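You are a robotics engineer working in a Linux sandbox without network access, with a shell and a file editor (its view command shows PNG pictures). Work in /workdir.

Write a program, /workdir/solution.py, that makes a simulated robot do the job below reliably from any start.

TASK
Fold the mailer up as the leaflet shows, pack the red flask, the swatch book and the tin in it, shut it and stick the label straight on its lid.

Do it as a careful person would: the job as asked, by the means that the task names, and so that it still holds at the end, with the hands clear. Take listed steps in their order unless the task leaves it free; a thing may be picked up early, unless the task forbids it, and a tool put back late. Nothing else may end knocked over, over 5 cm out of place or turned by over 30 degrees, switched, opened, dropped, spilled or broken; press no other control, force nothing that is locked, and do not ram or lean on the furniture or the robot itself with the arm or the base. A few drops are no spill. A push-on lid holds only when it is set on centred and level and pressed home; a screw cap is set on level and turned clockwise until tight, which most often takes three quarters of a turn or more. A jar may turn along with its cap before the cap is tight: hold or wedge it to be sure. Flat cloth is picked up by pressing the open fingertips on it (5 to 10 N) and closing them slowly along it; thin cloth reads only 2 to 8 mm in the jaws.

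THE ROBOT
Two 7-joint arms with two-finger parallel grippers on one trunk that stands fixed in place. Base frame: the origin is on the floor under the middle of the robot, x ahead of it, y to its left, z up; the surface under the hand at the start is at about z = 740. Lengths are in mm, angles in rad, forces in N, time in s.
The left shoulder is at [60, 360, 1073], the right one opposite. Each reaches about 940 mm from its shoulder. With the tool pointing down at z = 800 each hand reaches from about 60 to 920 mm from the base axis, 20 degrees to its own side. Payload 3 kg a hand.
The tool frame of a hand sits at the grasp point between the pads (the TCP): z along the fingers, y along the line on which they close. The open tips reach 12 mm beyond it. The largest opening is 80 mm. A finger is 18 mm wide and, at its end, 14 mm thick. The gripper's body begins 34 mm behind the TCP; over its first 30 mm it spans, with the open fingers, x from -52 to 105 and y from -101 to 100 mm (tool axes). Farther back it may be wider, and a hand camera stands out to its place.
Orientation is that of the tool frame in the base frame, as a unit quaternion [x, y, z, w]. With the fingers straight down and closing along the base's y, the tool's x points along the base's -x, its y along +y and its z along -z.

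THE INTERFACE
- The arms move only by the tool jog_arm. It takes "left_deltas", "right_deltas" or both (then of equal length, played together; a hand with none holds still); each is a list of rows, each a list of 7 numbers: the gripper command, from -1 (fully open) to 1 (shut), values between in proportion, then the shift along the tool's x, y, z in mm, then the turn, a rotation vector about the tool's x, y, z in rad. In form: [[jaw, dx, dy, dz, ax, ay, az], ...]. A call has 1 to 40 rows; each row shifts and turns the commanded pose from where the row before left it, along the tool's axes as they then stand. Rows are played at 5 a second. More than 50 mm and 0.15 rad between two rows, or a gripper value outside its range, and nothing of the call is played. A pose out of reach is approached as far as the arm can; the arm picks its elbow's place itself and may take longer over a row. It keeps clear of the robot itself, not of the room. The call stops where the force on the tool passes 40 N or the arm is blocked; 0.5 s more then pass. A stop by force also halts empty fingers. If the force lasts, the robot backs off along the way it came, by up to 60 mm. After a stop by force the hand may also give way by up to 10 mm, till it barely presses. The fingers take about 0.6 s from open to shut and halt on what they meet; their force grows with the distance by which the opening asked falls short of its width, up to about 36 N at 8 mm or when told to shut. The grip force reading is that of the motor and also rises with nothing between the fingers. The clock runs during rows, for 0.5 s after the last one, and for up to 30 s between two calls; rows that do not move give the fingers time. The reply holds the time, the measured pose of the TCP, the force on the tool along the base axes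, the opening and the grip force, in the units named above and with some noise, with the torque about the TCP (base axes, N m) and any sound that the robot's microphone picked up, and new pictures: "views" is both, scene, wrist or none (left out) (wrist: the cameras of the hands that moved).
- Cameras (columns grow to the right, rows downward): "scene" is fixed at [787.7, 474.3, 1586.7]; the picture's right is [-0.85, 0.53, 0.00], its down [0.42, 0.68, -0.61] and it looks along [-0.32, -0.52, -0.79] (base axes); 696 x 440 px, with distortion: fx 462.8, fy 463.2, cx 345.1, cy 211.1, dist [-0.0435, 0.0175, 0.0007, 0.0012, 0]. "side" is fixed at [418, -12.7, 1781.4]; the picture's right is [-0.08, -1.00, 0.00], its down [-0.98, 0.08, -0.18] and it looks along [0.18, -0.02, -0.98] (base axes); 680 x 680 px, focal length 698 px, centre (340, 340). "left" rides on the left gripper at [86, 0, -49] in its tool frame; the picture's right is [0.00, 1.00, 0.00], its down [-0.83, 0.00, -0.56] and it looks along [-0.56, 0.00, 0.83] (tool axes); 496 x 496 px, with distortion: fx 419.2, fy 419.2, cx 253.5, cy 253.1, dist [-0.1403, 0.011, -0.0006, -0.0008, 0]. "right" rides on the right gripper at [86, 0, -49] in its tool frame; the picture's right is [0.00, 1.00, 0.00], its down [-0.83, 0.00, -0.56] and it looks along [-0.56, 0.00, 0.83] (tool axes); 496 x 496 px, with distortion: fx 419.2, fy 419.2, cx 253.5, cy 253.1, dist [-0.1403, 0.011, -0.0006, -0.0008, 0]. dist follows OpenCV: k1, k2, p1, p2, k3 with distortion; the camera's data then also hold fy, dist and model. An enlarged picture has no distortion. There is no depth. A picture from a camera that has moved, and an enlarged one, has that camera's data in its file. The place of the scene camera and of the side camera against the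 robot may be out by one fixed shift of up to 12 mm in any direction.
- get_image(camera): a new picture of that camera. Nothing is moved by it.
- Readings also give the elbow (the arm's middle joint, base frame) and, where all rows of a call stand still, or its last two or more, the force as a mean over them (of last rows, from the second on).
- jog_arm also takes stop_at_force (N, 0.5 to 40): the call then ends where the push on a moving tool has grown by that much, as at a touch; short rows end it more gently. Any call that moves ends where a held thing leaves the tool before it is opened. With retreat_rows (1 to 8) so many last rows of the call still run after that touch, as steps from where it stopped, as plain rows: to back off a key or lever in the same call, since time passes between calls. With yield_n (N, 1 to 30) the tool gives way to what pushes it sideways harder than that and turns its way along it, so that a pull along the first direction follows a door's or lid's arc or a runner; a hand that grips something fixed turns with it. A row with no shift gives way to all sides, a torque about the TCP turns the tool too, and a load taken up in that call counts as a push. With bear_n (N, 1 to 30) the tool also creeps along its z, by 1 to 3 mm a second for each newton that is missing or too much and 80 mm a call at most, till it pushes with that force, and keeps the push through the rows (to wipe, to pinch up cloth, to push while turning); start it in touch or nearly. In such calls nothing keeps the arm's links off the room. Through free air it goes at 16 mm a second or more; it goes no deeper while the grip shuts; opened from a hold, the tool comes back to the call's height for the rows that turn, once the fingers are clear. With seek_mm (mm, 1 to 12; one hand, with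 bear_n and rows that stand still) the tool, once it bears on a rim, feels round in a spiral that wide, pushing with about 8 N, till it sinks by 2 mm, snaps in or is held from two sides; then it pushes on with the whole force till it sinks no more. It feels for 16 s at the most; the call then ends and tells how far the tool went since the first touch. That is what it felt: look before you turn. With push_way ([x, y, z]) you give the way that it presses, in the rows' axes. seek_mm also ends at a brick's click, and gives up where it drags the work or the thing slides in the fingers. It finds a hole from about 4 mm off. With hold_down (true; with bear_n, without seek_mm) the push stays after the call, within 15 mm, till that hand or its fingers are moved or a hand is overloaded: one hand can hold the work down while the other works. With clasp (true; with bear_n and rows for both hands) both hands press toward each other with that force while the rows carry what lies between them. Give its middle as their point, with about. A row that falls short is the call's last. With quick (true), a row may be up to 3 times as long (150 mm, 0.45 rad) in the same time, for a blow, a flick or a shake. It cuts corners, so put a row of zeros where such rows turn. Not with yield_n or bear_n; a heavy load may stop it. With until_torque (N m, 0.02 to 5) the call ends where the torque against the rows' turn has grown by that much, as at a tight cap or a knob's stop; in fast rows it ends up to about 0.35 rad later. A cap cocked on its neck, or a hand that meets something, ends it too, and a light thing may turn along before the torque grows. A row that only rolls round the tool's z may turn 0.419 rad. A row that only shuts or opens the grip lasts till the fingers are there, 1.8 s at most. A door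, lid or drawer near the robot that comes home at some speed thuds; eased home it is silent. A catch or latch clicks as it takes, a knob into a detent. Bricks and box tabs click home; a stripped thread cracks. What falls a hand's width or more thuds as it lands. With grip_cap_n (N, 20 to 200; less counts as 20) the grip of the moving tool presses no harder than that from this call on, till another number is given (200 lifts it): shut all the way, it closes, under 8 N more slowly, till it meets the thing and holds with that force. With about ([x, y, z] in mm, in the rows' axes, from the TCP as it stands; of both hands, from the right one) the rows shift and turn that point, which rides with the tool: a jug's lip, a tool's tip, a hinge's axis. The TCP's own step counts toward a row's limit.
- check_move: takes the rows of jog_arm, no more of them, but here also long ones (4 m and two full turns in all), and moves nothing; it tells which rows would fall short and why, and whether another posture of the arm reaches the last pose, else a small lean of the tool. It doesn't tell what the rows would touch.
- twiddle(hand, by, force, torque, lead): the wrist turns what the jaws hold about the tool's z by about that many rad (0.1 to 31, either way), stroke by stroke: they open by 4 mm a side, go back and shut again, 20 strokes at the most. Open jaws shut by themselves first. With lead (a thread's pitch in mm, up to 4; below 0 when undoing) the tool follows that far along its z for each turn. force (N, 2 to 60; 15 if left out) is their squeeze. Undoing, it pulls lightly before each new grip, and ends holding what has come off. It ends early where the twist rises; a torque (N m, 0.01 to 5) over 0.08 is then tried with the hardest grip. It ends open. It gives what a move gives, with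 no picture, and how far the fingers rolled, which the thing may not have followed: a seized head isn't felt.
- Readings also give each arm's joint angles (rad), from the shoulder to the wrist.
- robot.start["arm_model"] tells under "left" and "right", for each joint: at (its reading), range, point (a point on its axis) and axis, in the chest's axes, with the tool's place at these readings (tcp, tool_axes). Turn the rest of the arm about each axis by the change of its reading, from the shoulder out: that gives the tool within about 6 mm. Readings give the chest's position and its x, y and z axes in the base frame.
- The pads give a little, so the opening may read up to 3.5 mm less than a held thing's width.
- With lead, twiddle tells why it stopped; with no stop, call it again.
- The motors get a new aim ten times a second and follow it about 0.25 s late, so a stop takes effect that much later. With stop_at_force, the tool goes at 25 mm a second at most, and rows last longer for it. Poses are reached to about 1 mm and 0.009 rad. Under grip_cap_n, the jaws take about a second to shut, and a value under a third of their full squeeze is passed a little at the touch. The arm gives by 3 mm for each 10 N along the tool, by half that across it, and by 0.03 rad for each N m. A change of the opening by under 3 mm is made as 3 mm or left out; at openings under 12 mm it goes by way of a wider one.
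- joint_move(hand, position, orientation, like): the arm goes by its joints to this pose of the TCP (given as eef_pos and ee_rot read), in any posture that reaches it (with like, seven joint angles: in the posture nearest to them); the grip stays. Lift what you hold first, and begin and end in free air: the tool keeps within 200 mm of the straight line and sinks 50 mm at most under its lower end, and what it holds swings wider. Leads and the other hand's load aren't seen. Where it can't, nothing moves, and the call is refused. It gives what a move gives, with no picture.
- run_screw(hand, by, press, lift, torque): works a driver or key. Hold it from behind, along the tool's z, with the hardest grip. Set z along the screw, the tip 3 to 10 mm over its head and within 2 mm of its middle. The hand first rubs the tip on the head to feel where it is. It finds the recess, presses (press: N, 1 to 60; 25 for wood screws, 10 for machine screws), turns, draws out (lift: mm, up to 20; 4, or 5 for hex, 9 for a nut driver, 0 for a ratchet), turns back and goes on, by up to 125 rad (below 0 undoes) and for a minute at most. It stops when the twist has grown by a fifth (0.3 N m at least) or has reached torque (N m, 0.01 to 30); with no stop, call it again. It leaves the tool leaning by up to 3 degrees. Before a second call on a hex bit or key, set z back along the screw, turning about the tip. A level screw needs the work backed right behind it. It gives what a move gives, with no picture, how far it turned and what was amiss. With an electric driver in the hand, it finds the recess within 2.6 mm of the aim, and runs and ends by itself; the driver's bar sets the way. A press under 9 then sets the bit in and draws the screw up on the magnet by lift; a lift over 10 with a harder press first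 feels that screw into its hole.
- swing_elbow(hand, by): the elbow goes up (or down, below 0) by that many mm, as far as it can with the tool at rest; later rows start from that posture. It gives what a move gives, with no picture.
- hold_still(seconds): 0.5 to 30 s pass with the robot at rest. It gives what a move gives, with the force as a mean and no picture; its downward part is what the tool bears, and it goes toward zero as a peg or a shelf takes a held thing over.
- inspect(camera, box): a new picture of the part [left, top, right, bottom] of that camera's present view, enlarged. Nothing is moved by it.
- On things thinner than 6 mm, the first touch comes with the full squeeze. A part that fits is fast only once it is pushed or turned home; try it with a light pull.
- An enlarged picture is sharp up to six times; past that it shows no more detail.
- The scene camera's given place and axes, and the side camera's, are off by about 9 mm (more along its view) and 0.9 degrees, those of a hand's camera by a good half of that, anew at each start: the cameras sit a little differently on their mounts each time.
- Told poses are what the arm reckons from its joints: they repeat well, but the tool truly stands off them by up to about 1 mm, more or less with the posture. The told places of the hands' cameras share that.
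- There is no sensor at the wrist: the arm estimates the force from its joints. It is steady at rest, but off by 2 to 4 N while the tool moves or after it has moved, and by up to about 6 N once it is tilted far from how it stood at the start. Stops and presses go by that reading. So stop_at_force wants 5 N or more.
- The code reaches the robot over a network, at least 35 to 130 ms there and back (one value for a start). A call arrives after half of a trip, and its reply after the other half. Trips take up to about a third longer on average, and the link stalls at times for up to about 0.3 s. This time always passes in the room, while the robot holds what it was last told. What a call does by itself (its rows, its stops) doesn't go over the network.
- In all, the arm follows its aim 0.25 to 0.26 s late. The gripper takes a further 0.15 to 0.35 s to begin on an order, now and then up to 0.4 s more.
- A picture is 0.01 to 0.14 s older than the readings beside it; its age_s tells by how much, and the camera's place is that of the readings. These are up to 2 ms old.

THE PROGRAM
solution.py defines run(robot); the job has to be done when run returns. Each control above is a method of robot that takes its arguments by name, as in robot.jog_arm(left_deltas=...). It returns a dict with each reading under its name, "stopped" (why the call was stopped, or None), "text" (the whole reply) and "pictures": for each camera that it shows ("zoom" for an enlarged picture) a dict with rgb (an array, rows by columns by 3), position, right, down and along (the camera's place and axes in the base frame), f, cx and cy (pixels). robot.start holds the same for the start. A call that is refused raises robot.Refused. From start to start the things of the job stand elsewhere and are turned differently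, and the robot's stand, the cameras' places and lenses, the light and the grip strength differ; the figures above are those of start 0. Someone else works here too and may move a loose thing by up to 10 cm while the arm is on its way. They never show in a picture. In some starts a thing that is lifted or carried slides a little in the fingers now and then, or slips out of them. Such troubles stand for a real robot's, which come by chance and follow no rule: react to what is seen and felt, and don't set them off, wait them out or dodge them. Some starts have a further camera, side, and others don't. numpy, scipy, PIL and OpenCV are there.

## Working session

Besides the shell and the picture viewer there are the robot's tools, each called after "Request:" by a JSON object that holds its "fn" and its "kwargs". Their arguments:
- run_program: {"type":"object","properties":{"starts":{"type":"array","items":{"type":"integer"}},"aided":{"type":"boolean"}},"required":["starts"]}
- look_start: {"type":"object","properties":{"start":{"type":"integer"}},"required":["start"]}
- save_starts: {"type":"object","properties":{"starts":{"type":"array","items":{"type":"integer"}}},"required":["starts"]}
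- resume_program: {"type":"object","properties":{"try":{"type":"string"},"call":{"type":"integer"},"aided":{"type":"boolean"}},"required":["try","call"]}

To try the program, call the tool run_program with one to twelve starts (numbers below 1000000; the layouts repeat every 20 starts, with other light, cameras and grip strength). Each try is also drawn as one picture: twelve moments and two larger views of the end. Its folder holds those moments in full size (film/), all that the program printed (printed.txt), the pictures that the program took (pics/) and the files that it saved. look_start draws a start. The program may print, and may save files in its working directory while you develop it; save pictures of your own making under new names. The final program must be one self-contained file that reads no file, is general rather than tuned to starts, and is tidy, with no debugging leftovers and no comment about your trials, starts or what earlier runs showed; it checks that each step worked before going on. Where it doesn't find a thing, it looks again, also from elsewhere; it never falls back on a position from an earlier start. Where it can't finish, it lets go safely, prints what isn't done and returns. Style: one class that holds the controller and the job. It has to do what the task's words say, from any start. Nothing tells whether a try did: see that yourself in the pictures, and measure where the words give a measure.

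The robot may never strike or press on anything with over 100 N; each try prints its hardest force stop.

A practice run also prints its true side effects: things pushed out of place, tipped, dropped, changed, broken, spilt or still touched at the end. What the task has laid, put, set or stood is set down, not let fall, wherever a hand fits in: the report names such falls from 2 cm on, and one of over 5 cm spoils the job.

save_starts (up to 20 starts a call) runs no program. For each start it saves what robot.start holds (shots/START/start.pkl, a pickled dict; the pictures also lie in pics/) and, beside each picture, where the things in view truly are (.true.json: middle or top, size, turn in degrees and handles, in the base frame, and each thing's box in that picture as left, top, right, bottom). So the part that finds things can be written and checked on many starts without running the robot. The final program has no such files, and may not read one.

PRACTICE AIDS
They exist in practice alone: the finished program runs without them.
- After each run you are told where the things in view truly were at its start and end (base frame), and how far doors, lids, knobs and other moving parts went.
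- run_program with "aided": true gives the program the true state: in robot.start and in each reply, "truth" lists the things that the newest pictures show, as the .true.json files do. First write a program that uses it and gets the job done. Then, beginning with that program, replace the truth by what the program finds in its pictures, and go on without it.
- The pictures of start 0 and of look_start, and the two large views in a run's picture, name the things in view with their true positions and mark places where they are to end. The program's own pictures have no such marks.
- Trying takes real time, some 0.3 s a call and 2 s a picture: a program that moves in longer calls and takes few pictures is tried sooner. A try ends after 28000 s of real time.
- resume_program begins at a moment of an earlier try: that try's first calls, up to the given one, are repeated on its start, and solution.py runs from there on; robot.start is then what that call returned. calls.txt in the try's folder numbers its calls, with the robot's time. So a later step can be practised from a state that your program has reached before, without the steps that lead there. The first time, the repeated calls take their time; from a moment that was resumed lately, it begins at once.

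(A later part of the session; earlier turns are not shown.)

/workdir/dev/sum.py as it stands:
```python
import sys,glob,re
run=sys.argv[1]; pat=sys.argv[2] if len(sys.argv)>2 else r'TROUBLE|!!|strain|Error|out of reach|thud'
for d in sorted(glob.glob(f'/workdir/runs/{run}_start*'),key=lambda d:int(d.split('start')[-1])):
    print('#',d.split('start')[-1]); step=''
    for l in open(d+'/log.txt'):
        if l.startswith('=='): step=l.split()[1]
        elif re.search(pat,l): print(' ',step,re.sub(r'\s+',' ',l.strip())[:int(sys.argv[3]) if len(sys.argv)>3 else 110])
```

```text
truly, at the end (base frame, mm): mailer middle [473.0, 69.0, 741.0], turned -99.0 degrees; red flask middle [481.0, 117.0, 752.0], turned -100.0 degrees; mailer inside top [477.0, 68.0, 743.0], turned -99.0 degrees; swatch book middle [467.0, 21.0, 751.0], turned -99.0 degrees; tin middle [463.0, 68.0, 752.0], turned 52.0 degrees; label middle [464.0, 47.0, 796.0], turned -99.0 degrees; label feeder middle [464.0, -353.0, 777.0], turned -115.0 degrees; short divider middle [470.0, 650.0, 768.0], turned -90.0 degrees; short divider middle [500.0, 650.0, 768.0], turned -90.0 degrees; short divider middle [440.0, 650.0, 768.0], turned -90.0 degrees; long divider middle [530.0, 650.0, 768.0], turned -90.0 degrees; long divider middle [560.0, 650.0, 768.0], turned -90.0 degrees; case cover middle [313.0, 650.0, 788.0], turned -90.0 degrees; white plug middle [464.0, -720.0, 747.0], turned -90.0 degrees; white plug middle [464.0, -770.0, 747.0], turned -90.0 degrees; white lead middle [335.0, -745.0, 743.0]
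truly, parts that move: mailer tuck flap turns from 90 (shut) to 0 (open) degrees: -0 at the start, -1.2 to 119.2 on the way, 88 at the end; mailer lid turns from 90 (shut) to 0 (open) degrees: -0 at the start, -34.9 to 91.5 on the way, 91.5 at the end; mailer right lid wing turns from 90 (shut) to 0 (open) degrees: 0 at the start, 0 to 159.3 on the way, 95 at the end; mailer left lid wing turns from 90 (shut) to 0 (open) degrees: 0 at the start, -0.3 to 158.6 on the way, 94.5 at the end; mailer back wall turns from 90 (shut) to 0 (open) degrees: -0 at the start, -0 to 144.5 on the way, 90.9 at the end; mailer right back ear turns from 90 (shut) to 0 (open) degrees: 0 at the start, -23 to 140.6 on the way, 89.5 at the end; mailer left back ear turns from 90 (shut) to 0 (open) degrees: 0 at the start, -23 to 139 on the way, 89.5 at the end; mailer left inner wall turns from 90 (shut) to 0 (open) degrees: 0 at the start, 0 to 109.2 on the way, 89.8 at the end
The mailer is folded, packed, shut and labelled.

start 78: the program ran to its end; ended at 1180 s after 617 calls; force stops 0; side effects: none; picture: runs/113_start78/film.png
truly, at the start (base frame, mm): mailer middle [542.0, 18.0, 742.0], turned -149.0 degrees; red flask middle [513.0, 276.0, 749.0], turned 25.0 degrees; mailer inside top [544.0, 15.0, 743.0], turned -149.0 degrees; swatch book middle [590.0, 340.0, 748.0], turned 2.0 degrees; tin middle [415.0, 385.0, 749.0], turned -53.0 degrees; label middle [451.0, -357.0, 815.0], turned -65.0 degrees; mailer lid middle [627.0, -125.0, 742.0], turned to 0.0 degrees (shut 90.0, open 0.0); mailer back wall middle [585.0, -54.0, 742.0], turned to -0.1 degrees (shut 90.0, open 0.0); mailer tuck flap middle [667.0, -192.0, 741.0], turned to 0.0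 degrees (shut 90.0, open 0.0); mailer right lid wing middle [540.0, -178.0, 742.0], turned to -0.0 degrees (shut 90.0, open 0.0); mailer left lid wing middle [715.0, -74.0, 742.0], turned to 0.0 degrees (shut 90.0, open 0.0); mailer right back ear middle [486.0, -112.0, 742.0], turned to -0.0 degrees (shut 90.0, open 0.0); mailer left back ear middle [683.0, 6.0, 742.0], turned to -0.0 degrees (shut 90.0, open 0.0); mailer right outer wall middle [438.0, -44.0, 742.0], turned to -0.0 degrees (shut 90.0, open 0.0); mailer left outer wall middle [646.0, 80.0, 742.0], turned to 0.0 degrees (shut 90.0, open 0.0); mailer leaflet middle [882.0, 18.0, 873.0], turned -90.0 degrees
truly, at the end (base frame, mm): mailer middle [520.0, 34.0, 741.0], turned -98.0 degrees; red flask middle [529.0, 81.0, 752.0], turned 75.0 degrees; mailer inside top [524.0, 33.0, 743.0], turned -98.0 degrees; swatch book middle [515.0, -15.0, 751.0], turned 82.0 degrees; label middle [512.0, 14.0, 796.0], turned -99.0 degrees; label feeder middle [491.0, -338.0, 777.0], turned -65.0 degrees; case cover middle [463.0, 700.0, 788.0], turned -90.0 degrees; white lead middle [485.0, -695.0, 743.0]; white plug middle [614.0, -670.0, 747.0], turned -90.0 degrees; white plug middle [614.0, -720.0, 747.0], turned -90.0 degrees; mailer left wall top middle [533.0, 123.0, 797.0], turned to 89.6 degrees (shut 90.0, open 0.0)
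truly, parts that move: mailer lid turns from 90 (shut) to 0 (open) degrees: 0 at the start, -35.7 to 91.5 on the way, 91.5 at the end; mailer back wall turns from 90 (shut) to 0 (open) degrees: -0.1 at the start, -0.1 to 145.9 on the way, 90.9 at the end; mailer tuck flap turns from 90 (shut) to 0 (open) degrees: 0 at the start, -1.4 to 120 on the way, 88 at the end; mailer right lid wing turns from 90 (shut) to 0 (open) degrees: -0 at the start, -0 to 159.1 on the way, 95.3 at the end; mailer left lid wing turns from 90 (shut) to 0 (open) degrees: 0 at the start, 0 to 158.5 on the way, 94.4 at the end; mailer right back ear turns from 90 (shut) to 0 (open) degrees: -0 at the start, -26.8 to 138.7 on the way, 89.5 at the end; mailer left back ear turns from 90 (shut) to 0 (open) degrees: -0 at the start, -26.8 to 135.9 on the way, 89.5 at the end; mailer right outer wall turns from 90 (shut) to 0 (open) degrees: -0 at the start, -0 to 90.5 on the way, 89.5 at the end
The mailer is folded, packed, shut and labelled.

start 60: the program ran to its end; ended at 1183 s after 621 calls; force stops 1, the hardest at 40 N; side effects: none; picture: runs/113_start60/film.png
truly, at the start (base frame, mm): mailer middle [556.0, -63.0, 742.0], turned -123.0 degrees; red flask middle [471.0, 275.0, 749.0], turned 169.0 degrees; mailer inside top [560.0, -66.0, 743.0], turned -123.0 degrees; swatch book middle [657.0, 255.0, 748.0], turned 120.0 degrees; tin middle [552.0, 272.0, 749.0], turned 171.0 degrees; label middle [671.0, -326.0, 815.0], turned -122.0 degrees; mailer right outer wall middle [491.0, -165.0, 742.0], turned to 0.0 degrees (shut 90.0, open 0.0); mailer right wall top middle [474.0, -191.0, 742.0], turned to -0.0 degrees (shut 90.0, open 0.0); mailer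 right inner wall middle [458.0, -217.0, 742.0], turned to 0.0 degrees (shut 90.0, open 0.0); mailer right back ear middle [564.0, -205.0, 742.0], turned to -0.0 degrees (shut 90.0, open 0.0); mailer right front ear middle [425.0, -115.0, 742.0], turned to -0.0 degrees (shut 90.0, open 0.0); mailer back wall middle [627.0, -109.0, 742.0], turned to -0.1 degrees (shut 90.0, open 0.0); mailer front wall middle [486.0, -18.0, 742.0], turned to -0.0 degrees (shut 90.0, open 0.0); mailer right lid wing middle [642.0, -240.0, 742.0], turned to 0.0 degrees (shut 90.0, open 0.0); mailer left inner wall middle [655.0, 90.0, 742.0], turned to 0.0 degrees (shut 90.0, open 0.0); mailer left front ear middle [549.0, 78.0, 742.0], turned to -0.0 degrees (shut 90.0, open 0.0)
truly, at the end (base frame, mm): mailer middle [522.0, -28.0, 741.0], turned -114.0 degrees; red flask middle [543.0, 16.0, 752.0], turned 59.0 degrees; mailer inside top [526.0, -29.0, 743.0], turned -114.0 degrees; swatch book middle [503.0, -72.0, 751.0], turned 66.0 degrees; tin middle [509.0, -26.0, 752.0], turned 176.0 degrees; label middle [510.0, -43.0, 796.0], turned -114.0 degrees; case cover middle [513.0, 650.0, 788.0], turned -90.0 degrees; short divider middle [640.0, 650.0, 768.0], turned -90.0 degrees; short divider middle [670.0, 650.0, 768.0], turned -90.0 degrees; label feeder middle [709.0, -350.0, 777.0], turned -122.0 degrees; short divider middle [700.0, 650.0, 768.0], turned -90.0 degrees; white lead middle [535.0, -745.0, 743.0]; long divider middle [730.0, 650.0, 768.0], turned -90.0 degrees; white plug middle [664.0, -720.0, 747.0], turned -90.0 degrees; long divider middle [760.0, 650.0, 768.0], turned -90.0 degrees; white plug middle [664.0, -770.0, 747.0], turned -90.0 degrees
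truly, parts that move: mailer right outer wall turns from 90 (shut) to 0 (open) degrees: 0 at the start, 0 to 90.5 on the way, 89.5 at the end; mailer right wall top turns from 90 (shut) to 0 (open) degrees: -0 at the start, -0 to 88.9 on the way, 86.7 at the end; mailer right inner wall turns from 90 (shut) to 0 (open) degrees: 0 at the start, 0 to 122 on the way, 92.6 at the end; mailer right back ear turns from 90 (shut) to 0 (open) degrees: -0 at the start, -19.4 to 138.7 on the way, 89.5 at the end; mailer right front ear turns from 90 (shut) to 0 (open) degrees: -0 at the start, -6.2 to 134.9 on the way, 89.5 at the end; mailer back wall turns from 90 (shut) to 0 (open) degrees: -0.1 at the start, -0.1 to 143.3 on the way, 90.9 at the end; mailer front wall turns from 90 (shut) to 0 (open) degrees: -0 at the start, -0 to 137.7 on the way, 89.4 at the end; mailer right lid wing turns from 90 (shut) to 0 (open) degrees: 0 at the start, -0.1 to 160 on the way, 95.1 at the end
The mailer is folded, packed, shut and labelled.

start 61: the program ran to its end; ended at 1212 s after 611 calls; force stops 1, the hardest at 40 N; side effects: none; picture: runs/113_start61/film.png
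truly, at the start (base frame, mm): mailer middle [401.0, -75.0, 742.0], turned -49.0 degrees; red flask middle [381.0, 247.0, 749.0], turned -84.0 degrees; mailer inside top [404.0, -73.0, 743.0], turned -49.0 degrees; swatch book middle [419.0, 427.0, 748.0], turned -93.0 degrees; tin middle [575.0, 234.0, 749.0], turned 34.0 degrees; label middle [436.0, -345.0, 815.0], turned -89.0 degrees; mailer right inner wall middle [522.0, -212.0, 742.0], turned to 0.0 degrees (shut 90.0, open 0.0); mailer right wall top middle [502.0, -189.0, 742.0], turned to -0.0 degrees (shut 90.0, open 0.0); mailer right back ear middle [539.0, -107.0, 742.0], turned to -0.0 degrees (shut 90.0, open 0.0); label feeder middle [481.0, -345.0, 777.0], turned -89.0 degrees; mailer right outer wall middle [481.0, -166.0, 742.0], turned to 0.0 degrees (shut 90.0, open 0.0); mailer right lid wing middle [595.0, -41.0, 741.0], turned to 0.0 degrees (shut 90.0, open 0.0); mailer leaflet middle [797.0, 32.0, 873.0], turned -94.0 degrees; mailer right front ear middle [415.0, -216.0, 742.0], turned to -0.0 degrees (shut 90.0, open 0.0); mailer left lid wing middle [460.0, 112.0, 741.0], turned to 0.0 degrees (shut 90.0, open 0.0); mailer tuck flap middle [586.0, 87.0, 741.0], turned to 0.0 degrees (shut 90.0, open 0.0)
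truly, at the end (base frame, mm): mailer middle [440.0, -35.0, 741.0], turned -78.0 degrees; red flask middle [434.0, -5.0, 752.0], turned -79.0 degrees; mailer inside top [444.0, -34.0, 743.0], turned -78.0 degrees; swatch book middle [419.0, 427.0, 748.0], turned -93.0 degrees; tin middle [690.0, 360.0, 749.0], turned 66.0 degrees; label middle [436.0, -345.0, 815.0], turned -89.0 degrees; label feeder middle [481.0, -345.0, 777.0], turned -89.0 degrees; short divider middle [490.0, 700.0, 768.0], turned -90.0 degrees; short divider middle [520.0, 700.0, 768.0], turned -90.0 degrees; white plug middle [514.0, -670.0, 747.0], turned -90.0 degrees; case cover middle [363.0, 700.0, 788.0], turned -90.0 degrees; short divider middle [550.0, 700.0, 768.0], turned -90.0 degrees; long divider middle [580.0, 700.0, 768.0], turned -90.0 degrees; long divider middle [610.0, 700.0, 768.0], turned -90.0 degrees; white plug middle [514.0, -720.0, 747.0], turned -90.0 degrees; white lead middle [385.0, -695.0, 743.0]
truly, parts that move: mailer right inner wall turns from 90 (shut) to 0 (open) degrees: 0 at the start, 0 to 121 on the way, 91.9 at the end; mailer right wall top turns from 90 (shut) to 0 (open) degrees: -0 at the start, -0.1 to 88.9 on the way, 87.3 at the end; mailer right back ear turns from 90 (shut) to 0 (open) degrees: -0 at the start, -25.3 to 139.7 on the way, 89.5 at the end; mailer right outer wall turns from 90 (shut) to 0 (open) degrees: 0 at the start, 0 to 90.5 on the way, 89.5 at the end; mailer right lid wing turns from 90 (shut) to 0 (open) degrees: 0 at the start, 0 to 160.3 on the way, 95.5 at the end; mailer right front ear turns from 90 (shut) to 0 (open) degrees: -0 at the start, -2.4 to 134.2 on the way, 89.5 at the end; mailer left lid wing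 turns from 90 (shut) to 0 (open) degrees: 0 at the start, 0 to 159.3 on the way, 95.1 at the end; mailer tuck flap turns from 90 (shut) to 0 (open) degrees: 0 at the start, -1.3 to 120.6 on the way, 71.2 at the end
Not done: packing the swatch book, packing the tin, shutting the lid, the label

start 77: the program ran to its end; ended at 1270 s after 640 calls; force stops 0; side effects: none; picture: runs/113_start77/film.png
truly, at the start (base frame, mm): mailer middle [417.0, -7.0, 741.0], turned -108.0 degrees; red flask middle [538.0, 257.0, 749.0], turned -94.0 degrees; mailer inside top [421.0, -8.0, 743.0], turned -108.0 degrees; swatch book middle [334.0, 380.0, 748.0], turned -27.0 degrees; tin middle [549.0, 364.0, 749.0], turned -99.0 degrees; label middle [553.0, -294.0, 815.0], turned -108.0 degrees; mailer right lid wing middle [544.0, -156.0, 741.0], turned to 0.0 degrees (shut 90.0, open 0.0); mailer right back ear middle [460.0, -142.0, 741.0], turned to 0.0 degrees (shut 90.0, open 0.0); mailer lid middle [575.0, -59.0, 741.0], turned to -0.0 degrees (shut 90.0, open 0.0); mailer back wall middle [497.0, -33.0, 741.0], turned to -0.0 degrees (shut 90.0, open 0.0); label feeder middle [596.0, -308.0, 777.0], turned -108.0 degrees; mailer right outer wall middle [379.0, -122.0, 741.0], turned to -0.0 degrees (shut 90.0, open 0.0); mailer right wall top middle [369.0, -151.0, 741.0], turned to 0.0 degrees (shut 90.0, open 0.0); mailer tuck flap middle [650.0, -84.0, 741.0], turned to -0.0 degrees (shut 90.0, open 0.0); mailer right inner wall middle [360.0, -180.0, 741.0], turned to 0.0 degrees (shut 90.0, open 0.0); mailer left lid wing middle [609.0, 37.0, 741.0], turned to 0.0 degrees (shut 90.0, open 0.0)
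truly, at the end (base frame, mm): mailer middle [486.0, 120.0, 741.0], turned -93.0 degrees; red flask middle [492.0, 168.0, 752.0], turned 80.0 degrees; mailer inside top [490.0, 120.0, 743.0], turned -93.0 degrees; swatch book middle [487.0, 71.0, 751.0], turned 88.0 degrees; tin middle [477.0, 117.0, 752.0], turned -102.0 degrees; label middle [481.0, 101.0, 796.0], turned -92.0 degrees; white plug middle [514.0, -620.0, 747.0], turned -90.0 degrees; white plug middle [514.0, -670.0, 747.0], turned -90.0 degrees; white lead middle [385.0, -645.0, 743.0]; label feeder middle [596.0, -308.0, 777.0], turned -108.0 degrees; mailer left wall top middle [491.0, 210.0, 797.0], turned to 89.4 degrees (shut 90.0, open 0.0); mailer left outer wall middle [491.0, 214.0, 769.0], turned to 89.5 degrees (shut 90.0, open 0.0); mailer left front ear middle [459.0, 212.0, 768.0], turned to 89.5 degrees (shut 90.0, open 0.0); mailer left inner wall middle [491.0, 207.0, 770.0], turned to 89.9 degrees (shut 90.0, open 0.0); mailer left lid wing middle [491.0, 200.0, 774.0], turned to 95.3 degrees (shut 90.0, open 0.0); mailer left back ear middle [522.0, 209.0, 767.0], turned to 89.5 degrees (shut 90.0, open 0.0)
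truly, parts that move: mailer right lid wing turns from 90 (shut) to 0 (open) degrees: 0 at the start, 0 to 158.5 on the way, 94.8 at the end; mailer right back ear turns from 90 (shut) to 0 (open) degrees: 0 at the start, -25.3 to 137.8 on the way, 89.5 at the end; mailer lid turns from 90 (shut) to 0 (open) degrees: -0 at the start, -36.6 to 91.5 on the way, 91.5 at the end; mailer back wall turns from 90 (shut) to 0 (open) degrees: -0 at the start, -0.1 to 145.3 on the way, 90.9 at the end; mailer right outer wall turns from 90 (shut) to 0 (open) degrees: -0 at the start, -0 to 90.5 on the way, 89.5 at the end; mailer right wall top turns from 90 (shut) to 0 (open) degrees: 0 at the start, 0 to 89.8 on the way, 87.4 at the end; mailer tuck flap turns from 90 (shut) to 0 (open) degrees: -0 at the start, -1.2 to 120 on the way, 88 at the end; mailer right inner wall turns from 90 (shut) to 0 (open) degrees: 0 at the start, 0 to 121.9 on the way, 91.9 at the end
The mailer is folded, packed, shut and labelled.

start 64: the program ran to its end; ended at 1263 s after 622 calls; force stops 0; side effects: none; picture: runs/113_start64/film.png
truly, at the start (base frame, mm): mailer middle [432.0, -154.0, 742.0], turned -79.0 degrees; red flask middle [437.0, 213.0, 749.0], turned -77.0 degrees; mailer inside top [436.0, -153.0, 743.0], turned -79.0 degrees; swatch book middle [513.0, 75.0, 748.0], turned 156.0 degrees; tin middle [394.0, 128.0, 749.0], turned 77.0 degrees; label middle [508.0, -448.0, 815.0], turned -61.0 degrees; label feeder middle [548.0, -426.0, 777.0], turned -61.0 degrees; mailer right back ear middle [535.0, -250.0, 742.0], turned to -0.0 degrees (shut 90.0, open 0.0); mailer right lid wing middle [616.0, -221.0, 742.0], turned to 0.0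 degrees (shut 90.0, open 0.0); mailer left lid wing middle [576.0, -21.0, 742.0], turned to 0.0 degrees (shut 90.0, open 0.0); mailer right inner wall middle [467.0, -332.0, 742.0], turned to 0.0 degrees (shut 90.0, open 0.0); mailer right wall top middle [461.0, -303.0, 742.0], turned to -0.0 degrees (shut 90.0, open 0.0); mailer right outer wall middle [455.0, -272.0, 742.0], turned to 0.0 degrees (shut 90.0, open 0.0); mailer left back ear middle [491.0, -25.0, 742.0], turned to -0.0 degrees (shut 90.0, open 0.0); mailer back wall middle [514.0, -137.0, 742.0], turned to -0.1 degrees (shut 90.0, open 0.0); mailer lid middle [595.0, -121.0, 742.0], turned to 0.0 degrees (shut 90.0, open 0.0)
truly, at the end (base frame, mm): mailer middle [521.0, -63.0, 741.0], turned -93.0 degrees; red flask middle [523.0, -17.0, 752.0], turned -93.0 degrees; mailer inside top [525.0, -63.0, 743.0], turned -93.0 degrees; swatch book middle [520.0, -113.0, 751.0], turned 88.0 degrees; tin middle [510.0, -68.0, 752.0], turned 74.0 degrees; label middle [514.0, -85.0, 796.0], turned -93.0 degrees; case cover middle [413.0, 600.0, 788.0], turned -90.0 degrees; label feeder middle [548.0, -426.0, 777.0], turned -61.0 degrees; short divider middle [540.0, 600.0, 768.0], turned -90.0 degrees; short divider middle [570.0, 600.0, 768.0], turned -90.0 degrees; short divider middle [600.0, 600.0, 768.0], turned -90.0 degrees; long divider middle [630.0, 600.0, 768.0], turned -90.0 degrees; long divider middle [660.0, 600.0, 768.0], turned -90.0 degrees; white plug middle [564.0, -770.0, 747.0], turned -90.0 degrees; mailer right wall top middle [516.0, -153.0, 797.0], turned to 86.8 degrees (shut 90.0, open 0.0); mailer right outer wall middle [516.0, -157.0, 769.0], turned to 89.5 degrees (shut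 90.0, open 0.0)
truly, parts that move: mailer right back ear turns from 90 (shut) to 0 (open) degrees: -0 at the start, -23.3 to 138.5 on the way, 89.5 at the end; mailer right lid wing turns from 90 (shut) to 0 (open) degrees: 0 at the start, 0 to 159 on the way, 94.7 at the end; mailer left lid wing turns from 90 (shut) to 0 (open) degrees: 0 at the start, -0.3 to 159.5 on the way, 95.2 at the end; mailer right inner wall turns from 90 (shut) to 0 (open) degrees: 0 at the start, 0 to 121.2 on the way, 92.4 at the end; mailer right wall top turns from 90 (shut) to 0 (open) degrees: -0 at the start, -0 to 89.4 on the way, 86.8 at the end; mailer right outer wall turns from 90 (shut) to 0 (open) degrees: 0 at the start, 0 to 90.5 on the way, 89.5 at the end; mailer left back ear turns from 90 (shut) to 0 (open) degrees: -0 at the start, -23.3 to 138.3 on the way, 89.5 at the end; mailer back wall turns from 90 (shut) to 0 (open) degrees: -0.1 at the start, -0.1 to 144.6 on the way, 90.9 at the end
The mailer is folded, packed, shut and labelled.
```

```bash
cd /workdir; python dev/sum.py 113 'TROUBLE|NOT STILL|refused|BACKOFF|Traceback|Error' 150 | sed 's/|.*//'; for s in 65 66; do echo "#### $s"; sed -n '/^== 12/,$p' runs/113_start$s/log.txt | cut -c1-260 | sed 's/| .*li=\([0-9]*\).*err/| li=\1 err/' | head -14; done
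```

```text
# 60
  1 [50] t=75 TROUBLE stopped in row 2 (right hand): the force on the tool passed its limit at 40 N (t l:[ -28 -162 15] F[ 0 1 -1] o80 r:[-29 49 17] F[3 2
# 61
  1 [48] t=88 TROUBLE stopped in row 23 (right hand): the force on the tool passed its limit at 40 N ( l:[ -29 -148 59] F[1 2 1] o80 r:[-28 51 18] F[3 0 1
  10 [516] t=1042 TROUBLE the swatch book isn't seen well 
  10 [563] t=1127 TROUBLE the swatch book isn't seen well 
  10 [610] t=1212 TROUBLE the swatch book isn't seen well 
# 64
# 65
  11 [538] t=1101 TROUBLE a path is out of reach l:[-182 -207 111] F[0 0 0] o62 
  12 [632] t=1262 TROUBLE the lid isn't shut 
  12 [671] t=1321 TROUBLE the lid isn't shut 
  12 [710] t=1379 TROUBLE the lid isn't shut 
# 66
  12 [535] t=1048 TROUBLE the lid isn't shut 
  12 [574] t=1104 TROUBLE the lid isn't shut 
  12 [613] t=1162 TROUBLE the lid isn't shut 
# 68
  1 [69] t=113 TROUBLE stopped in row 3 (right hand): the force on the tool passed its limit at 40 N (t l:[ -28 -148 52] F[ 2 -1 0] o80 r:[-29 50 18] F[1 
# 69
# 71
  4 [213] t=454 TROUBLE stopped in row 15 (left hand): the held thing left the tool; the commanded pose l:[-44 -58 69] F[-2 0 2] o0 
  10 NOT STILL THERE ('swatch book', 'left')
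  12 [614] t=1206 TROUBLE the lid isn't shut 
# 73
  8 swing refused[363] left 21 it found no way there; nothing moved
  8 swing refused[364] left 21 it found no way there; nothing moved
  8 swing refused[365] left 21 it found no way there; nothing moved
  8 swing refused[366] left 21 it found no way there; nothing moved
# 74
# 77
  10 NOT STILL THERE ('swatch book', 'left')
# 78
  4 NOT STILL THERE ('swatch book', 'left')
  4 NOT STILL THERE ('swatch book', 'left')
#### 65
== 12 shutting the lid (call 589, t=1193, 04:34)
[593] t=1198 look q=0.84 rt-5 lt-5 ll+4 | li= err [ 0.2 -1.   0.1]
[632] t=1262 look q=0.99 li-8 rt-4 lt-5 ll+5 | li=92 err [1.  0.1 0.6]
[632] t=1262 TROUBLE the lid isn't shut | li=92 err [1.  0.1 0.6]
== 12 shutting the lid (call 635, t=1267, 04:36)
[639] t=1272 look q=0.86 li-10 rt-5 lt-5 ll+5 | li=92 err [ 0.1 -0.5  0.4]
[671] t=1321 look q=0.95 li-8 rt-5 lt-5 ll+5 | li=92 err [-0.3 -0.4 -0.4]
[671] t=1321 TROUBLE the lid isn't shut | li=92 err [-0.3 -0.4 -0.4]
== 12 shutting the lid (call 674, t=1326, 04:37)
[678] t=1331 look q=0.86 li-10 rt-5 lt-5 ll+5 | li=92 err [-0.8 -0.7 -0.5]
[710] t=1379 look q=0.99 li-8 rt-5 lt-5 ll+5 | li=92 err [-0.6 -0.  -0.5]
[710] t=1379 TROUBLE the lid isn't shut | li=92 err [-0.6 -0.  -0.5]
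[713] t=1385 END | li=92 err [-0.6 -0.  -0.5]
{'red flask': ([457.0, 131.0, 752.0], -101.0, 0), 'swatch book': ([441.0, 36.0, 751.0], 80.0, 0), 'tin': ([435.0, 82.0, 752.0], -50.0, 0), 'label': ([510.0, -332.0, 815.0], -77.0, 0)}
#### 66
== 12 shutting the lid (call 492, t=981, 04:28)
[496] t=986 look q=0.72 ll+5 lt-6 | li= err [ 1.8 -2.7  0.2]
[535] t=1048 look q=0.75 ll+5 lt-6 li-11 | li=92 err [-1.  -2.5  0.1]
[535] t=1048 TROUBLE the lid isn't shut | li=92 err [-1.  -2.5  0.1]
== 12 shutting the lid (call 538, t=1054, 04:31)
[542] t=1058 look q=0.77 ll+5 lt-6 li-12 | li=92 err [-1.4 -2.5  0.1]
[574] t=1104 look q=0.73 ll+5 lt-7 li-11 | li=92 err [-0.5 -2.9  0.1]
[574] t=1104 TROUBLE the lid isn't shut | li=92 err [-0.5 -2.9  0.1]
== 12 shutting the lid (call 577, t=1110, 04:32)
[581] t=1115 look q=0.77 ll+5 lt-7 li-12 | li=92 err [-0.4 -2.2  0.2]
[613] t=1162 look q=0.73 ll+5 lt-7 li-8 | li=92 err [-0.4 -2.9  0.3]
[613] t=1162 TROUBLE the lid isn't shut | li=92 err [-0.4 -2.9  0.3]
[616] t=1168 END | li=92 err [-0.4 -2.9  0.3]
{'red flask': ([501.0, 132.0, 752.0], 67.0, 0), 'swatch book': ([473.0, 39.0, 751.0], 74.0, 0), 'tin': ([472.0, 86.0, 752.0], 164.0, 0), 'label': ([320.0, -363.0, 815.0], -101.0, 0)}
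```

```bash
cd /workdir; for d in runs/09[0-9]_* runs/10[0-9]_* runs/113_*; do f=$(grep -h -m1 "  front (" $d/log.txt 2>/dev/null | cut -c9-22); [ -n "$f" ] && echo "${d#runs/} $f $(grep -h 'fold_front' $d/trace.txt | grep -o '[lr]:\[ *-*[0-9]* *4[5-9] *1[6-9]\] F\[[^]]*\]' | head -1 | tr -s ' ') $(sed -n '/^== 1 /,/^== 2 /p' $d/log.txt | grep -c '!!')"; done | sed 's/_start/ /' | paste - - | column -t -s$'\t'; dev/T 113 60 44 51 fr,err | cut -c1-150
```

```text
[44] feel:893 l:[-28 -167 14] F[0 0 0] o80 r:[-29 47 17] F[5 0 21] o80 err [-1. 0.3 -0.2] g 141
[45] feel:893 l:[-28 -165 14] F[0 1 0] o80 r:[-29 47 17] F[5 0 21] o80 err [-1. 0.3 -0.2] g 140
[46] feel:893 l:[-28 -165 14] F[0 1 -1] o80 r:[-29 47 17] F[6 0 21] o80 err [-1. 0.3 -0.2] g 140
[47] feel:893 l:[-28 -164 14] F[0 -2 -1] o80 r:[-29 47 17] F[5 0 21] o80 err [-1. 0.3 -0.2] g 140
[48] feel:893 l:[-28 -164 14] F[0 -5 0] o79 r:[-29 47 17] F[5 0 21] o80 err [-1.5 1.2 -0.2] g 139
[49] feel:893 l:[-28 -163 14] F[-1 -6 0] o79 r:[-29 48 17] F[3 2 20] o80 err [-0.7 1.7 -0.2] g 138
[50] feel:893 l:[-28 -162 15] F[0 1 -1] o80 r:[-29 49 17] F[3 2 5] o80 err [-0.9 3.9 -0.2] g 139
[51] l:[-28 -162 15] F[0 1 -1] o80 r:[-29 49 17] F[3 2 5] o80 err [-0.9 3.9 -0.2] get gap 139bash: column: command not found
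```

```bash
cd /workdir; sed -n '/^== 10/,/TROUBLE/p' runs/113_start61/log.txt | cut -c1-120 | head -30; grep -B3 -A3 "NOT STILL" runs/113_start7[178]/log.txt | grep "spot\|NOT" | cut -c6-110; python dev/mont.py 2 560 runs/113_start66/v535_look.jpg runs/113_start65/v632_look.jpg; cat dev/mont.py; cat src/35_things.py
```

```text
== 10 packing the swatch book (call 470, t=961, 04:27)
[474] t=967 look q=1.00 lt-6 ll+5 | rl=92 rt=87 rbe=90 rwa=90 rwi=96 rfe=90 lwi=95 tu=71 ba=91 li=-14 lbe=90 lwa=90 fr=9
  spot[479] swatch book 0.48 [419.5 427.5  87. ] [0.5 0.5]
  spot[489] swatch book 0.48 [419.5 427.5  87. ] [0.5 0.5]
  spot[499] swatch book 0.48 [420.  427.5  87.5] [1.  0.5]
  spot[509] swatch book 0.48 [419.5 427.5  87. ] [0.5 0.5]
[516] t=1042 TROUBLE the swatch book isn't seen well | rl=92 rt=87 rbe=90 rwa=90 rwi=96 rfe=90 lwi=95 tu=71 ba=91 li=-14
== 10 packing the swatch book (call 517, t=1042, 04:29)
[521] t=1047 look q=1.00 lt-6 ll+5 | rl=92 rt=87 rbe=90 rwa=90 rwi=96 rfe=90 lwi=95 tu=71 ba=91 li=-14 lbe=90 lwa=90 fr=
  spot[526] swatch book 0.48 [419.5 427.5  87. ] [0.5 0.5]
  spot[536] swatch book 0.48 [419.5 427.5  87.5] [0.5 0.5]
  spot[546] swatch book 0.48 [420.  427.5  87. ] [1.  0.5]
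  spot[556] swatch book 0.48 [419.5 427.5  87.5] [0.5 0.5]
[563] t=1127 TROUBLE the swatch book isn't seen well | rl=92 rt=87 rbe=90 rwa=90 rwi=96 rfe=90 lwi=95 tu=71 ba=91 li=-14
== 10 packing the swatch book (call 564, t=1127, 04:31)
[568] t=1132 look q=1.00 lt-6 ll+5 | rl=92 rt=87 rbe=90 rwa=90 rwi=96 rfe=90 lwi=95 tu=71 ba=91 li=-14 lbe=90 lwa=90 fr=
  spot[573] swatch book 0.48 [420.  427.5  87. ] [1.  0.5]
  spot[583] swatch book 0.48 [419.5 427.5  87. ] [0.5 0.5]
  spot[593] swatch book 0.48 [419.5 427.5  87. ] [0.5 0.5]
  spot[603] swatch book 0.48 [420.  427.5  87. ] [1.  0.5]
[610] t=1212 TROUBLE the swatch book isn't seen well | rl=92 rt=87 rbe=90 rwa=90 rwi=96 rfe=90 lwi=95 tu=71 ba=91 li=-14
113_start71/log.txt-  spot[507] swatch book 0.7 [689.4 233.   60.5] [-2.6 -1. ]
113_start71/log.txt-  spot[509] swatch book 0.55 [699.9 227.   60.5] [ 7.9 -7. ]
113_start71/log.txt:  NOT STILL THERE ('swatch book', 'left')
113_start71/log.txt-  spot[513] swatch book 0.7 [689.4 233.   60.5] [-2.6 -1. ]
113_start71/log.txt-  spot[515] swatch book 0.54 [698.4 228.   60.5] [ 6.4 -6. ]
113_start71/log.txt-  spot[540] swatch book 0.61 [565.  -62.   80.5] [-2. -1.]
113_start77/log.txt-  spot[452] swatch book 0.69 [332.5 379.5 152.5] [-1.5 -0.5]
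113_start77/log.txt-  spot[454] swatch book 0.39 [349.  381.5  75. ] [  0.  -92.5]
113_start77/log.txt:  NOT STILL THERE ('swatch book', 'left')
113_start77/log.txt-  spot[458] swatch book 0.22 [308.  363.   91.5] [ -41. -111.]
113_start77/log.txt-  spot[468] swatch book 0.69 [347.5 473.  153. ] [-1.5 -1. ]
113_start77/log.txt-  spot[470] swatch book 0.59 [347.5 473.5 153. ] [-1.5 -0.5]
113_start78/log.txt-  spot[183] swatch book 0.76 [589. 341.   2.] [-1.  1.]
113_start78/log.txt-  spot[185] swatch book 0.53 [590.  324.    2.5] [  0. -16.]
113_start78/log.txt:  NOT STILL THERE ('swatch book', 'left')
113_start78/log.txt-  spot[189] swatch book 0.76 [589. 341.   2.] [-1.  1.]
113_start78/log.txt-  spot[191] swatch book 0.53 [589.5 322.5   2. ] [ -0.5 -17.5]
113_start78/log.txt:  NOT STILL THERE ('swatch book', 'left')
import sys,cv2,numpy as np,glob,os
import os; os.path.exists("/workdir/tmp/a.png") and os.remove("/workdir/tmp/a.png")
# usage: mont.py cols size pattern...
cols=int(sys.argv[1]); sz=int(sys.argv[2]); fs=[]
last=sorted(glob.glob('/workdir/runs/*'))[-1]
for p in sys.argv[3:]: fs+=sorted(glob.glob(p if p.startswith(('/','runs','tmp')) else last+'/'+p))
ims=[]
for f in fs:
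    i=cv2.imread(f); k=sz/max(i.shape[:2]); i=cv2.resize(i,None,fx=k,fy=k,interpolation=cv2.INTER_AREA if k<1 else cv2.INTER_CUBIC)
    g=min(2.2,200/np.percentile(i,97)); i=np.clip(i*g,0,255).astype('uint8')
    cv2.putText(i,os.path.basename(f)[:-4],(3,14),0,0.5,(0,255,255),1); ims.append(i)
H=max(i.shape[0] for i in ims); W=max(i.shape[1] for i in ims)
ims=[cv2.copyMakeBorder(i,0,H-i.shape[0],0,W-i.shape[1],0) for i in ims]
while len(ims)%cols: ims.append(ims[0]*0)
cv2.imwrite('/workdir/tmp/a.png',np.vstack([np.hstack(ims[i:i+cols]) for i in range(0,len(ims),cols)]))


def warmth(rgb):
    red, _, blue = cv2.split(rgb)
    return np.clip((red - blue) / (red + blue + 0.1) / 0.3 - 0.9, 0, 1)


def blueness(rgb):
    red, _, blue = cv2.split(rgb)
    return np.clip((blue - red - 0.05) / 0.2, 0, 1)


def whiteness(rgb):
    return np.log(np.clip(rgb[..., 1], 0.65, None))


LIKE = 0.65                            # the least likeness at which a thing counts as found
ITEMS = {"red flask": (22, 46), "swatch book": (16, 44), "tin": (24, 24)}    # half width and length
GRASP_HEIGHT = {"red flask": 18, "swatch book": 17, "tin": 19}
PLACE_IN_BOX = {"red flask": (-31, 26.5), "swatch book": (37, 26.5), "tin": (4.5, 34)}    # X and height of the tool

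# How a thing looks from above: its colour, the height of its outline, and patches of that colour
# (half width, from and to along its length, level), the first of them being its surroundings.
LOOKS = {
    "red flask": (warmth, 13, [(31, -55, 55, 0), (22, -46, 27, 1), (8, 27, 46, 1), (10, -36, 20, 0.6)]),
    "swatch book": (whiteness, 16, [(25, -53, 53, 0), (16, -44, 44, 1), (5, -37, 37, 0.2)]),
    "tin": (blueness, 17, [(33, -33, 33, 0), (24, -24, 24, 1), (12, -12, 12, 0.4)]),
    "label": (whiteness, 75, [(42, -50, 54, 0), (42, -7, 54, -0.6), (28, -38, 38, 1), (21, -32, -5, 0.2), (21, -5, 30, 0.5)]),
}


def best_match(name, image, yaws, step):
    """Likeness, offset from the image's middle and yaw of the best match of a thing's look."""
    count, best = int(68 / step), (-1, None, None)
    u, v = np.mgrid[-count:count + 1, -count:count + 1].astype(np.float32) * step
    for yaw in yaws:
        x, y = cos(yaw) * u + sin(yaw) * v, cos(yaw) * v - sin(yaw) * u
        x, y = (np.hypot(x, y), 0 * y) if name == "tin" else (np.abs(x), y)
        pattern, mask = np.zeros_like(u), np.zeros_like(u)
        for half, start, end, level in LOOKS[name][2]:
            share = np.clip(np.minimum(half - x, np.minimum(y - start, end - y)) / step + 0.5, 0, 1)
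            pattern, mask = pattern + share * (level - pattern), np.maximum(mask, share)
        mask /= mask.sum()
        pattern -= (pattern * mask).sum()
        spread = cv2.filter2D(image ** 2, -1, mask) - cv2.filter2D(image, -1, mask) ** 2
        likeness = cv2.filter2D(image, -1, pattern * mask) / np.sqrt((spread + 0.005) * (pattern ** 2 * mask).sum())
        likeness = likeness[count:-count, count:-count]
        at = np.unravel_index(likeness.argmax(), likeness.shape)
        if likeness[at] > best[0]:
            best = (likeness[at], (np.array(at) - (np.array(likeness.shape) - 1) / 2) * step, yaw)
    return best
```

View /workdir/tmp/a.png

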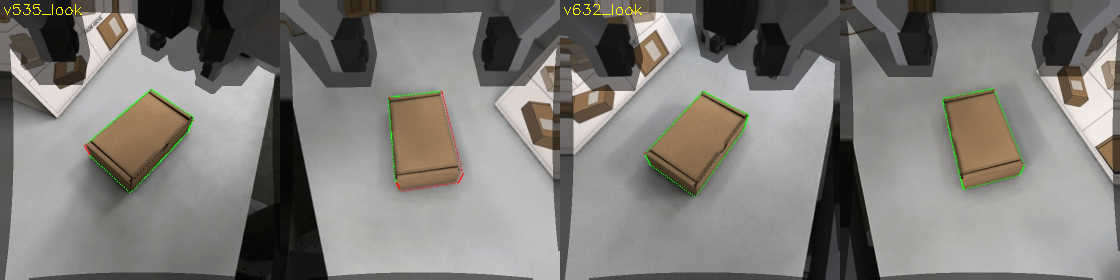

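```bash
cd /workdir; for d in runs/09[0-9]_* runs/10[0-9]_* runs/113_*; do f=$(grep -h -m1 "  front (" $d/log.txt 2>/dev/null | cut -c11-22 | tr -d "')["); [ -n "$f" ] && echo "${d#runs/} $f $(sed -n '/^== 1 /,/^== 2 /p' $d/log.txt | grep -c '!!')"; done | sed 's/_start/ /' | awk '{k=$3 $4; n[k]++; s[k]+=($NF>0); if($NF>0) w[k]=w[k]" "$1"/"$2} END{for(k in n) print k,n[k],s[k],w[k]}'; sed -n '1,/def outlooks/p' src/60_see.py; cat src/30_model.py
```

```text
left,28 31 2  107/34 109/43
right,-28 3 0 
left,-28 22 4  109/40 113/60 113/61 113/68

    # ------------------------------------------------------------------ seeing the mailer

    def snap(self, hand):
        """A picture from a hand, undistorted and balanced so that the table is grey."""
        shot = self.call("get_image", camera=hand)["pictures"][hand]
        focal = shot["f"]
        lens = np.array([[focal, 0, shot["cx"]], [0, shot.get("fy", focal), shot["cy"]], [0, 0, 1]])
        plain = np.array([[focal, 0, CANVAS / 2], [0, focal, CANVAS / 2], [0, 0, 1]])
        maps = cv2.initUndistortRectifyMap(lens, np.array(shot.get("dist", np.zeros(5)), float), None,
                                           plain, (CANVAS, CANVAS), cv2.CV_32FC1)
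        raw = shot["rgb"].astype(np.float32)
        if hand not in self.tint:
            light = raw[raw[..., 1] >= np.median(raw[..., 1])] + 1
            self.tint[hand] = np.median(light / light[:, 1:2], axis=0)
        raw /= self.tint[hand] * np.percentile(raw[..., 1], 80)
        rgb = cv2.remap(raw, *maps, cv2.INTER_LINEAR, borderMode=cv2.BORDER_REPLICATE)
        red, green, blue = cv2.split(rgb)
        axes = np.column_stack([shot[k] for k in ("right", "down", "along")])
        view = {"hand": hand, "rgb": rgb, "focal": focal, "told": pose(shot["position"], spin(rotvec(axes))),
                "card": (red - blue) / (red + blue + 0.1) / CARD_HUE}
        hidden = 1 - cv2.remap(np.ones(raw.shape[:2], np.uint8), *maps, cv2.INTER_NEAREST)
        self.hide_robot(view, hidden)
        view["hidden"] = cv2.dilate(hidden, np.ones((7, 7), np.uint8))
        view["card"][cv2.blur(red - 1.9 * green, (3, 3)) > 0.05] = 0
        return view

    def camera(self, view, mount=None):
        mount = self.mount[view["hand"]] if mount is None else mount
        return view["told"] @ pose(mount[:3], spin(np.radians(mount[3:]))), view["focal"]

    def hide_robot(self, view, mask):
        """Marks the parts of a picture that show the fingers or the other arm."""
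        camera, other = self.camera(view), OTHER[view["hand"]]
        for hand in HANDS:
            gap = self.state[hand + "_opening"] / 2
            for sign in (-1, 1):
                finger = [(x, sign * (gap + y), z) for x in (-12, 12)
                          for y, z in ((-2, 14), (17, 14), (-2, -40), (30, -40))]
                corners = apply(self.measured(hand), finger)
                if np.all((corners - camera[0][:3, 3]) @ camera[0][:3, 2] > 15):
                    fill_hull(mask, project(camera, corners))
        middles, radii = self.balls(other, self.posture(other))[0], self.arms[other]["radii"]
        depths = (middles - camera[0][:3, 3]) @ camera[0][:3, 2]
        for pixel, depth, radius in zip(project(camera, middles), depths, radii):
            if depth > radius:
                cv2.circle(mask, tuple(int(v) for v in pixel), int(1.15 * camera[1] * radius / depth), 1, -1)

    def overlap(self, views, place, angles):
        """How well the mailer, so placed and folded, covers what is card and nothing else."""
        total = 0.0
        for view in views:
            if "votes" not in view:
                votes = (np.clip(view["card"], 0.25, 0.75) - 0.5) * 4 * (1 - view["hidden"])
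                view["votes"] = cv2.resize(votes, None, fx=0.5, fy=0.5, interpolation=cv2.INTER_AREA)
            total += float((view["votes"] * silhouette(self.camera(view), place, angles, 0.5)).sum())
        return total

    def match_edges(self, view, camera, place, angles, reach):
        """Points on the mailer's outline, their normals, and how far out along them the card ends."""
        pixels = project(camera, placed(EDGES, place, angles))
        way = project(camera, placed(EDGES, place, angles, 1)) - pixels
        normals = way[:, ::-1] * (1, -1) / (np.linalg.norm(way, axis=1, keepdims=True) + 1e-9)
        probes = pixels[:, None] + normals[:, None] * vec(-3.5, -2, -0.7, 0.7, 2, 3.5)[:, None]
        inside = pick_pixels(silhouette(camera, place, angles, 3), 3 * probes + 1, how=cv2.INTER_NEAREST)
        flip = (inside == (0, 0, 0, 1, 1, 1)).all(axis=1)
        normals[flip] *= -1
        usable = flip | (inside == (1, 1, 1, 0, 0, 0)).all(axis=1)
        usable &= (np.linalg.norm(way, axis=1) > 0.3) & (pick_pixels(view["hidden"], probes, 1).max(axis=1) == 0)
        index = np.flatnonzero(usable)
        if not len(index):
            return index, normals[index], pixels[index], np.zeros(0)
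        steps = np.arange(-reach - 2, reach + 2.1, 0.5)
        lines = pixels[index, None] + normals[index, None] * steps[:, None]
        card = pick_pixels(view["card"], lines) - 0.5
        ends = (card[:, 4:-5] > 0) & (card[:, 5:-4] <= 0) & (card[:, :-9] > 0.15) & (card[:, 9:] < -0.1)
        ends &= pick_pixels(view["hidden"], lines, 1)[:, 9:] == 0
        found = steps[4:-5] + 0.5 * card[:, 4:-5] / np.maximum(card[:, 4:-5] - card[:, 5:-4], 1e-6)
        found = np.where(ends, found, 999)
        return index, normals[index], pixels[index], found[np.arange(len(index)), np.abs(found).argmin(axis=1)]

    def fit(self, views, slack, reaches=(12, 8, 5, 3, 3), calibrate=False):
        """Fits the mailer's outline to the pictures; returns the share of it that was found.

        slack tells how far each crease may be off.  To calibrate fits the cameras' mounts too.
        """
        def unpack(x):
            return x[:3], dict(zip(CREASES, x[3:-12])), dict(zip(HANDS, x[-12:].reshape(2, 6)))

        def residuals(x):
            place, angles, mounts = unpack(x)
            return np.concatenate([
                ((project(self.camera(v, mounts[v["hand"]]), placed(EDGES[index], place, angles))
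                  - pixels) * normals).sum(axis=1) - found
                for v, (index, normals, pixels, found) in zip(views, matches)])

        prior = np.r_[self.place, list(self.angles.values()), self.mount["left"], self.mount["right"]]
        spread = np.r_[20, 20, 8, [slack.get(c, 0) for c in CREASES], calibrate * np.tile([4, 4, 4, .4, .4, .4], 2)]
        free, x = np.flatnonzero(spread), prior.copy()
        for reach in reaches:
            place, angles, mounts = unpack(x)
            matches = [self.match_edges(v, self.camera(v, mounts[v["hand"]]), place, angles, reach) for v in views]
            error = residuals(x)
            slopes = np.column_stack([(residuals(x + 0.05 * np.eye(len(x))[k]) - error) / 0.05 for k in free])
            step = np.zeros(len(free))
            for _ in range(5):
                weights = (np.abs(error) < 99) / (1 + ((error + slopes @ step) / (0.25 * reach)) ** 2) / 3
                step = -np.linalg.solve((slopes.T * weights) @ slopes + np.diag(spread[free] ** -2.0),
                                        (slopes.T * weights) @ error + (x - prior)[free] / spread[free] ** 2)
            x[free] += step
        self.place, self.angles, self.mount = unpack(x)
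        return np.sum(np.abs(error + slopes @ step) < 1.5) / max(len(error), 60)

    def find_blank(self, views):
        """Searches the whole table for the flat blank; returns how much of it was seen."""
        step, middle, half = 6, on_table(500, 0, 0), (600, 780)
        votes = sum(seen_from_above((np.clip(v["card"], 0.25, 0.75) - 0.5) * 4 * (1 - v["hidden"]),
                                    self.camera(v), middle, *half, step) for v in views).clip(-1, 1)
        best = (-1, None)
        for yaw in range(0, 360, 6):
            shape = np.zeros((101, 101), np.uint8)
            corners = placed(CORNERS, (0, 0, yaw), dict.fromkeys(CREASES, 0))[:, 1::-1] / step + 50
            for panel in range(len(PANELS)):
                fill_hull(shape, corners[CORNERS[:, 0] == panel])
            pattern = 1.5 * shape - 0.5 * cv2.dilate(shape, np.ones((7, 7), np.uint8))
            scores = cv2.matchTemplate(votes.astype(np.float32), pattern.astype(np.float32), cv2.TM_CCORR)
            _, score, _, (column, row) = cv2.minMaxLoc(scores / np.abs(pattern).sum())
            if score > best[0]:
                best = (score, vec(500 - half[0] + (row + 50) * step, (column + 50) * step - half[1], wrap(yaw)))
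        self.place = best[1]
        return best[0]

    def search(self, views, scan):
        """The place, and the angles of the creases to scan, with which the mailer covers the card best."""
        place, angles = self.place.copy(), dict(self.angles)
        best = self.overlap(views, place, angles)
        for size in (32, 16, 8, 4, 2):
            moves = [(sign * size * move, {}) for move in np.diag([1, 1, 0.4]) for sign in (-1, 1)]
            moves += [(0, {crease: angle}) for crease, choices in scan.items() for angle in choices]
            for _ in range(6):
                before = best
                for shift, change in moves:
                    score = self.overlap(views, place + shift, {**angles, **change})
                    if score > best + 6:
                        best, place, angles = score, place + shift, {**angles, **change}
                if best == before:
                    break
        return place, angles

    def outlooks(self, hand, target, slant, distance, turns):

def panel_frames(angles):
    """Where each panel is moved to, in the mailer's frame, by the creases' angles."""
    frames = {"floor": np.eye(4)}
    for name in CREASES:
        parent, (x, y), (dx, dy), _ = PANELS[name]
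        rotation, hinge = spin(np.radians(angles[name]) * vec(dy, -dx, 0)), vec(x, y, CARD / 2)
        frames[name] = frames[parent] @ pose(hinge - rotation @ hinge, rotation)
    return np.array(list(frames.values()))


def sample_panels():
    """The panels' corners and points along their edges: rows of panel, point and edge direction."""
    corners, edges = [], []
    for index, (_, _, _, outline) in enumerate(PANELS.values()):
        ring = np.array(outline, float)
        for a, b in zip(ring, np.roll(ring, -1, axis=0)):
            length = np.linalg.norm(b - a)
            count = int(length / 5) + 1
            for z in (0, CARD):
                corners.append((index, *a, z))
                edges += [(index, *(a + (b - a) * (k + 0.5) / count), z, *(b - a) / length, 0)
                          for k in range(count)]
    return np.array(corners), np.array(edges)


CREASES = list(PANELS)[1:]
CORNERS, EDGES = sample_panels()


def placed(samples, place, angles, along=0):
    """Samples of the panels in the base frame, moved by along in their edges' direction."""
    frames = (on_table(*place) @ panel_frames(angles))[samples[:, 0].astype(int)]
    points = samples[:, 1:4] + along * samples[:, -3:]
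    return np.einsum("nij,nj->ni", frames[:, :3, :3], points) + frames[:, :3, 3]


def project(camera, points):
    """Pixels of points for a camera given as (pose, focal length)."""
    frame, focal = camera
    local = (np.asarray(points, float) - frame[:3, 3]) @ frame[:3, :3]
    return CANVAS / 2 + focal * local[..., :2] / np.maximum(local[..., 2:], 15)


def fill_hull(mask, pixels, scale=1):
    corners = np.round(16 * ((pixels + 0.5) * scale - 0.5)).astype(np.int32)
    cv2.fillConvexPoly(mask, cv2.convexHull(corners), 1, cv2.LINE_8, 4)


def silhouette(camera, place, angles, scale):
    pixels = project(camera, placed(CORNERS, place, angles))
    mask = np.zeros((int(CANVAS * scale),) * 2, np.uint8)
    for part in np.split(pixels, np.flatnonzero(np.diff(CORNERS[:, 0])) + 1):
        fill_hull(mask, part, scale)
    return mask


def pick_pixels(image, pixels, outside=0, how=cv2.INTER_LINEAR):
    pixels = np.asarray(pixels, np.float32)
    return cv2.remap(image, pixels[..., 0], pixels[..., 1], how, borderValue=outside)


def seen_from_above(image, camera, frame, half_x, half_y, step, outside=0):
    """The picture laid on the plane of frame: rows along its x, columns along its y."""
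    x, y = np.meshgrid(np.arange(-half_x, half_x + step / 2, step),
                       np.arange(-half_y, half_y + step / 2, step), indexing="ij")
    return pick_pixels(image, project(camera, apply(frame, np.dstack([x, y, 0 * x]))), outside)
```

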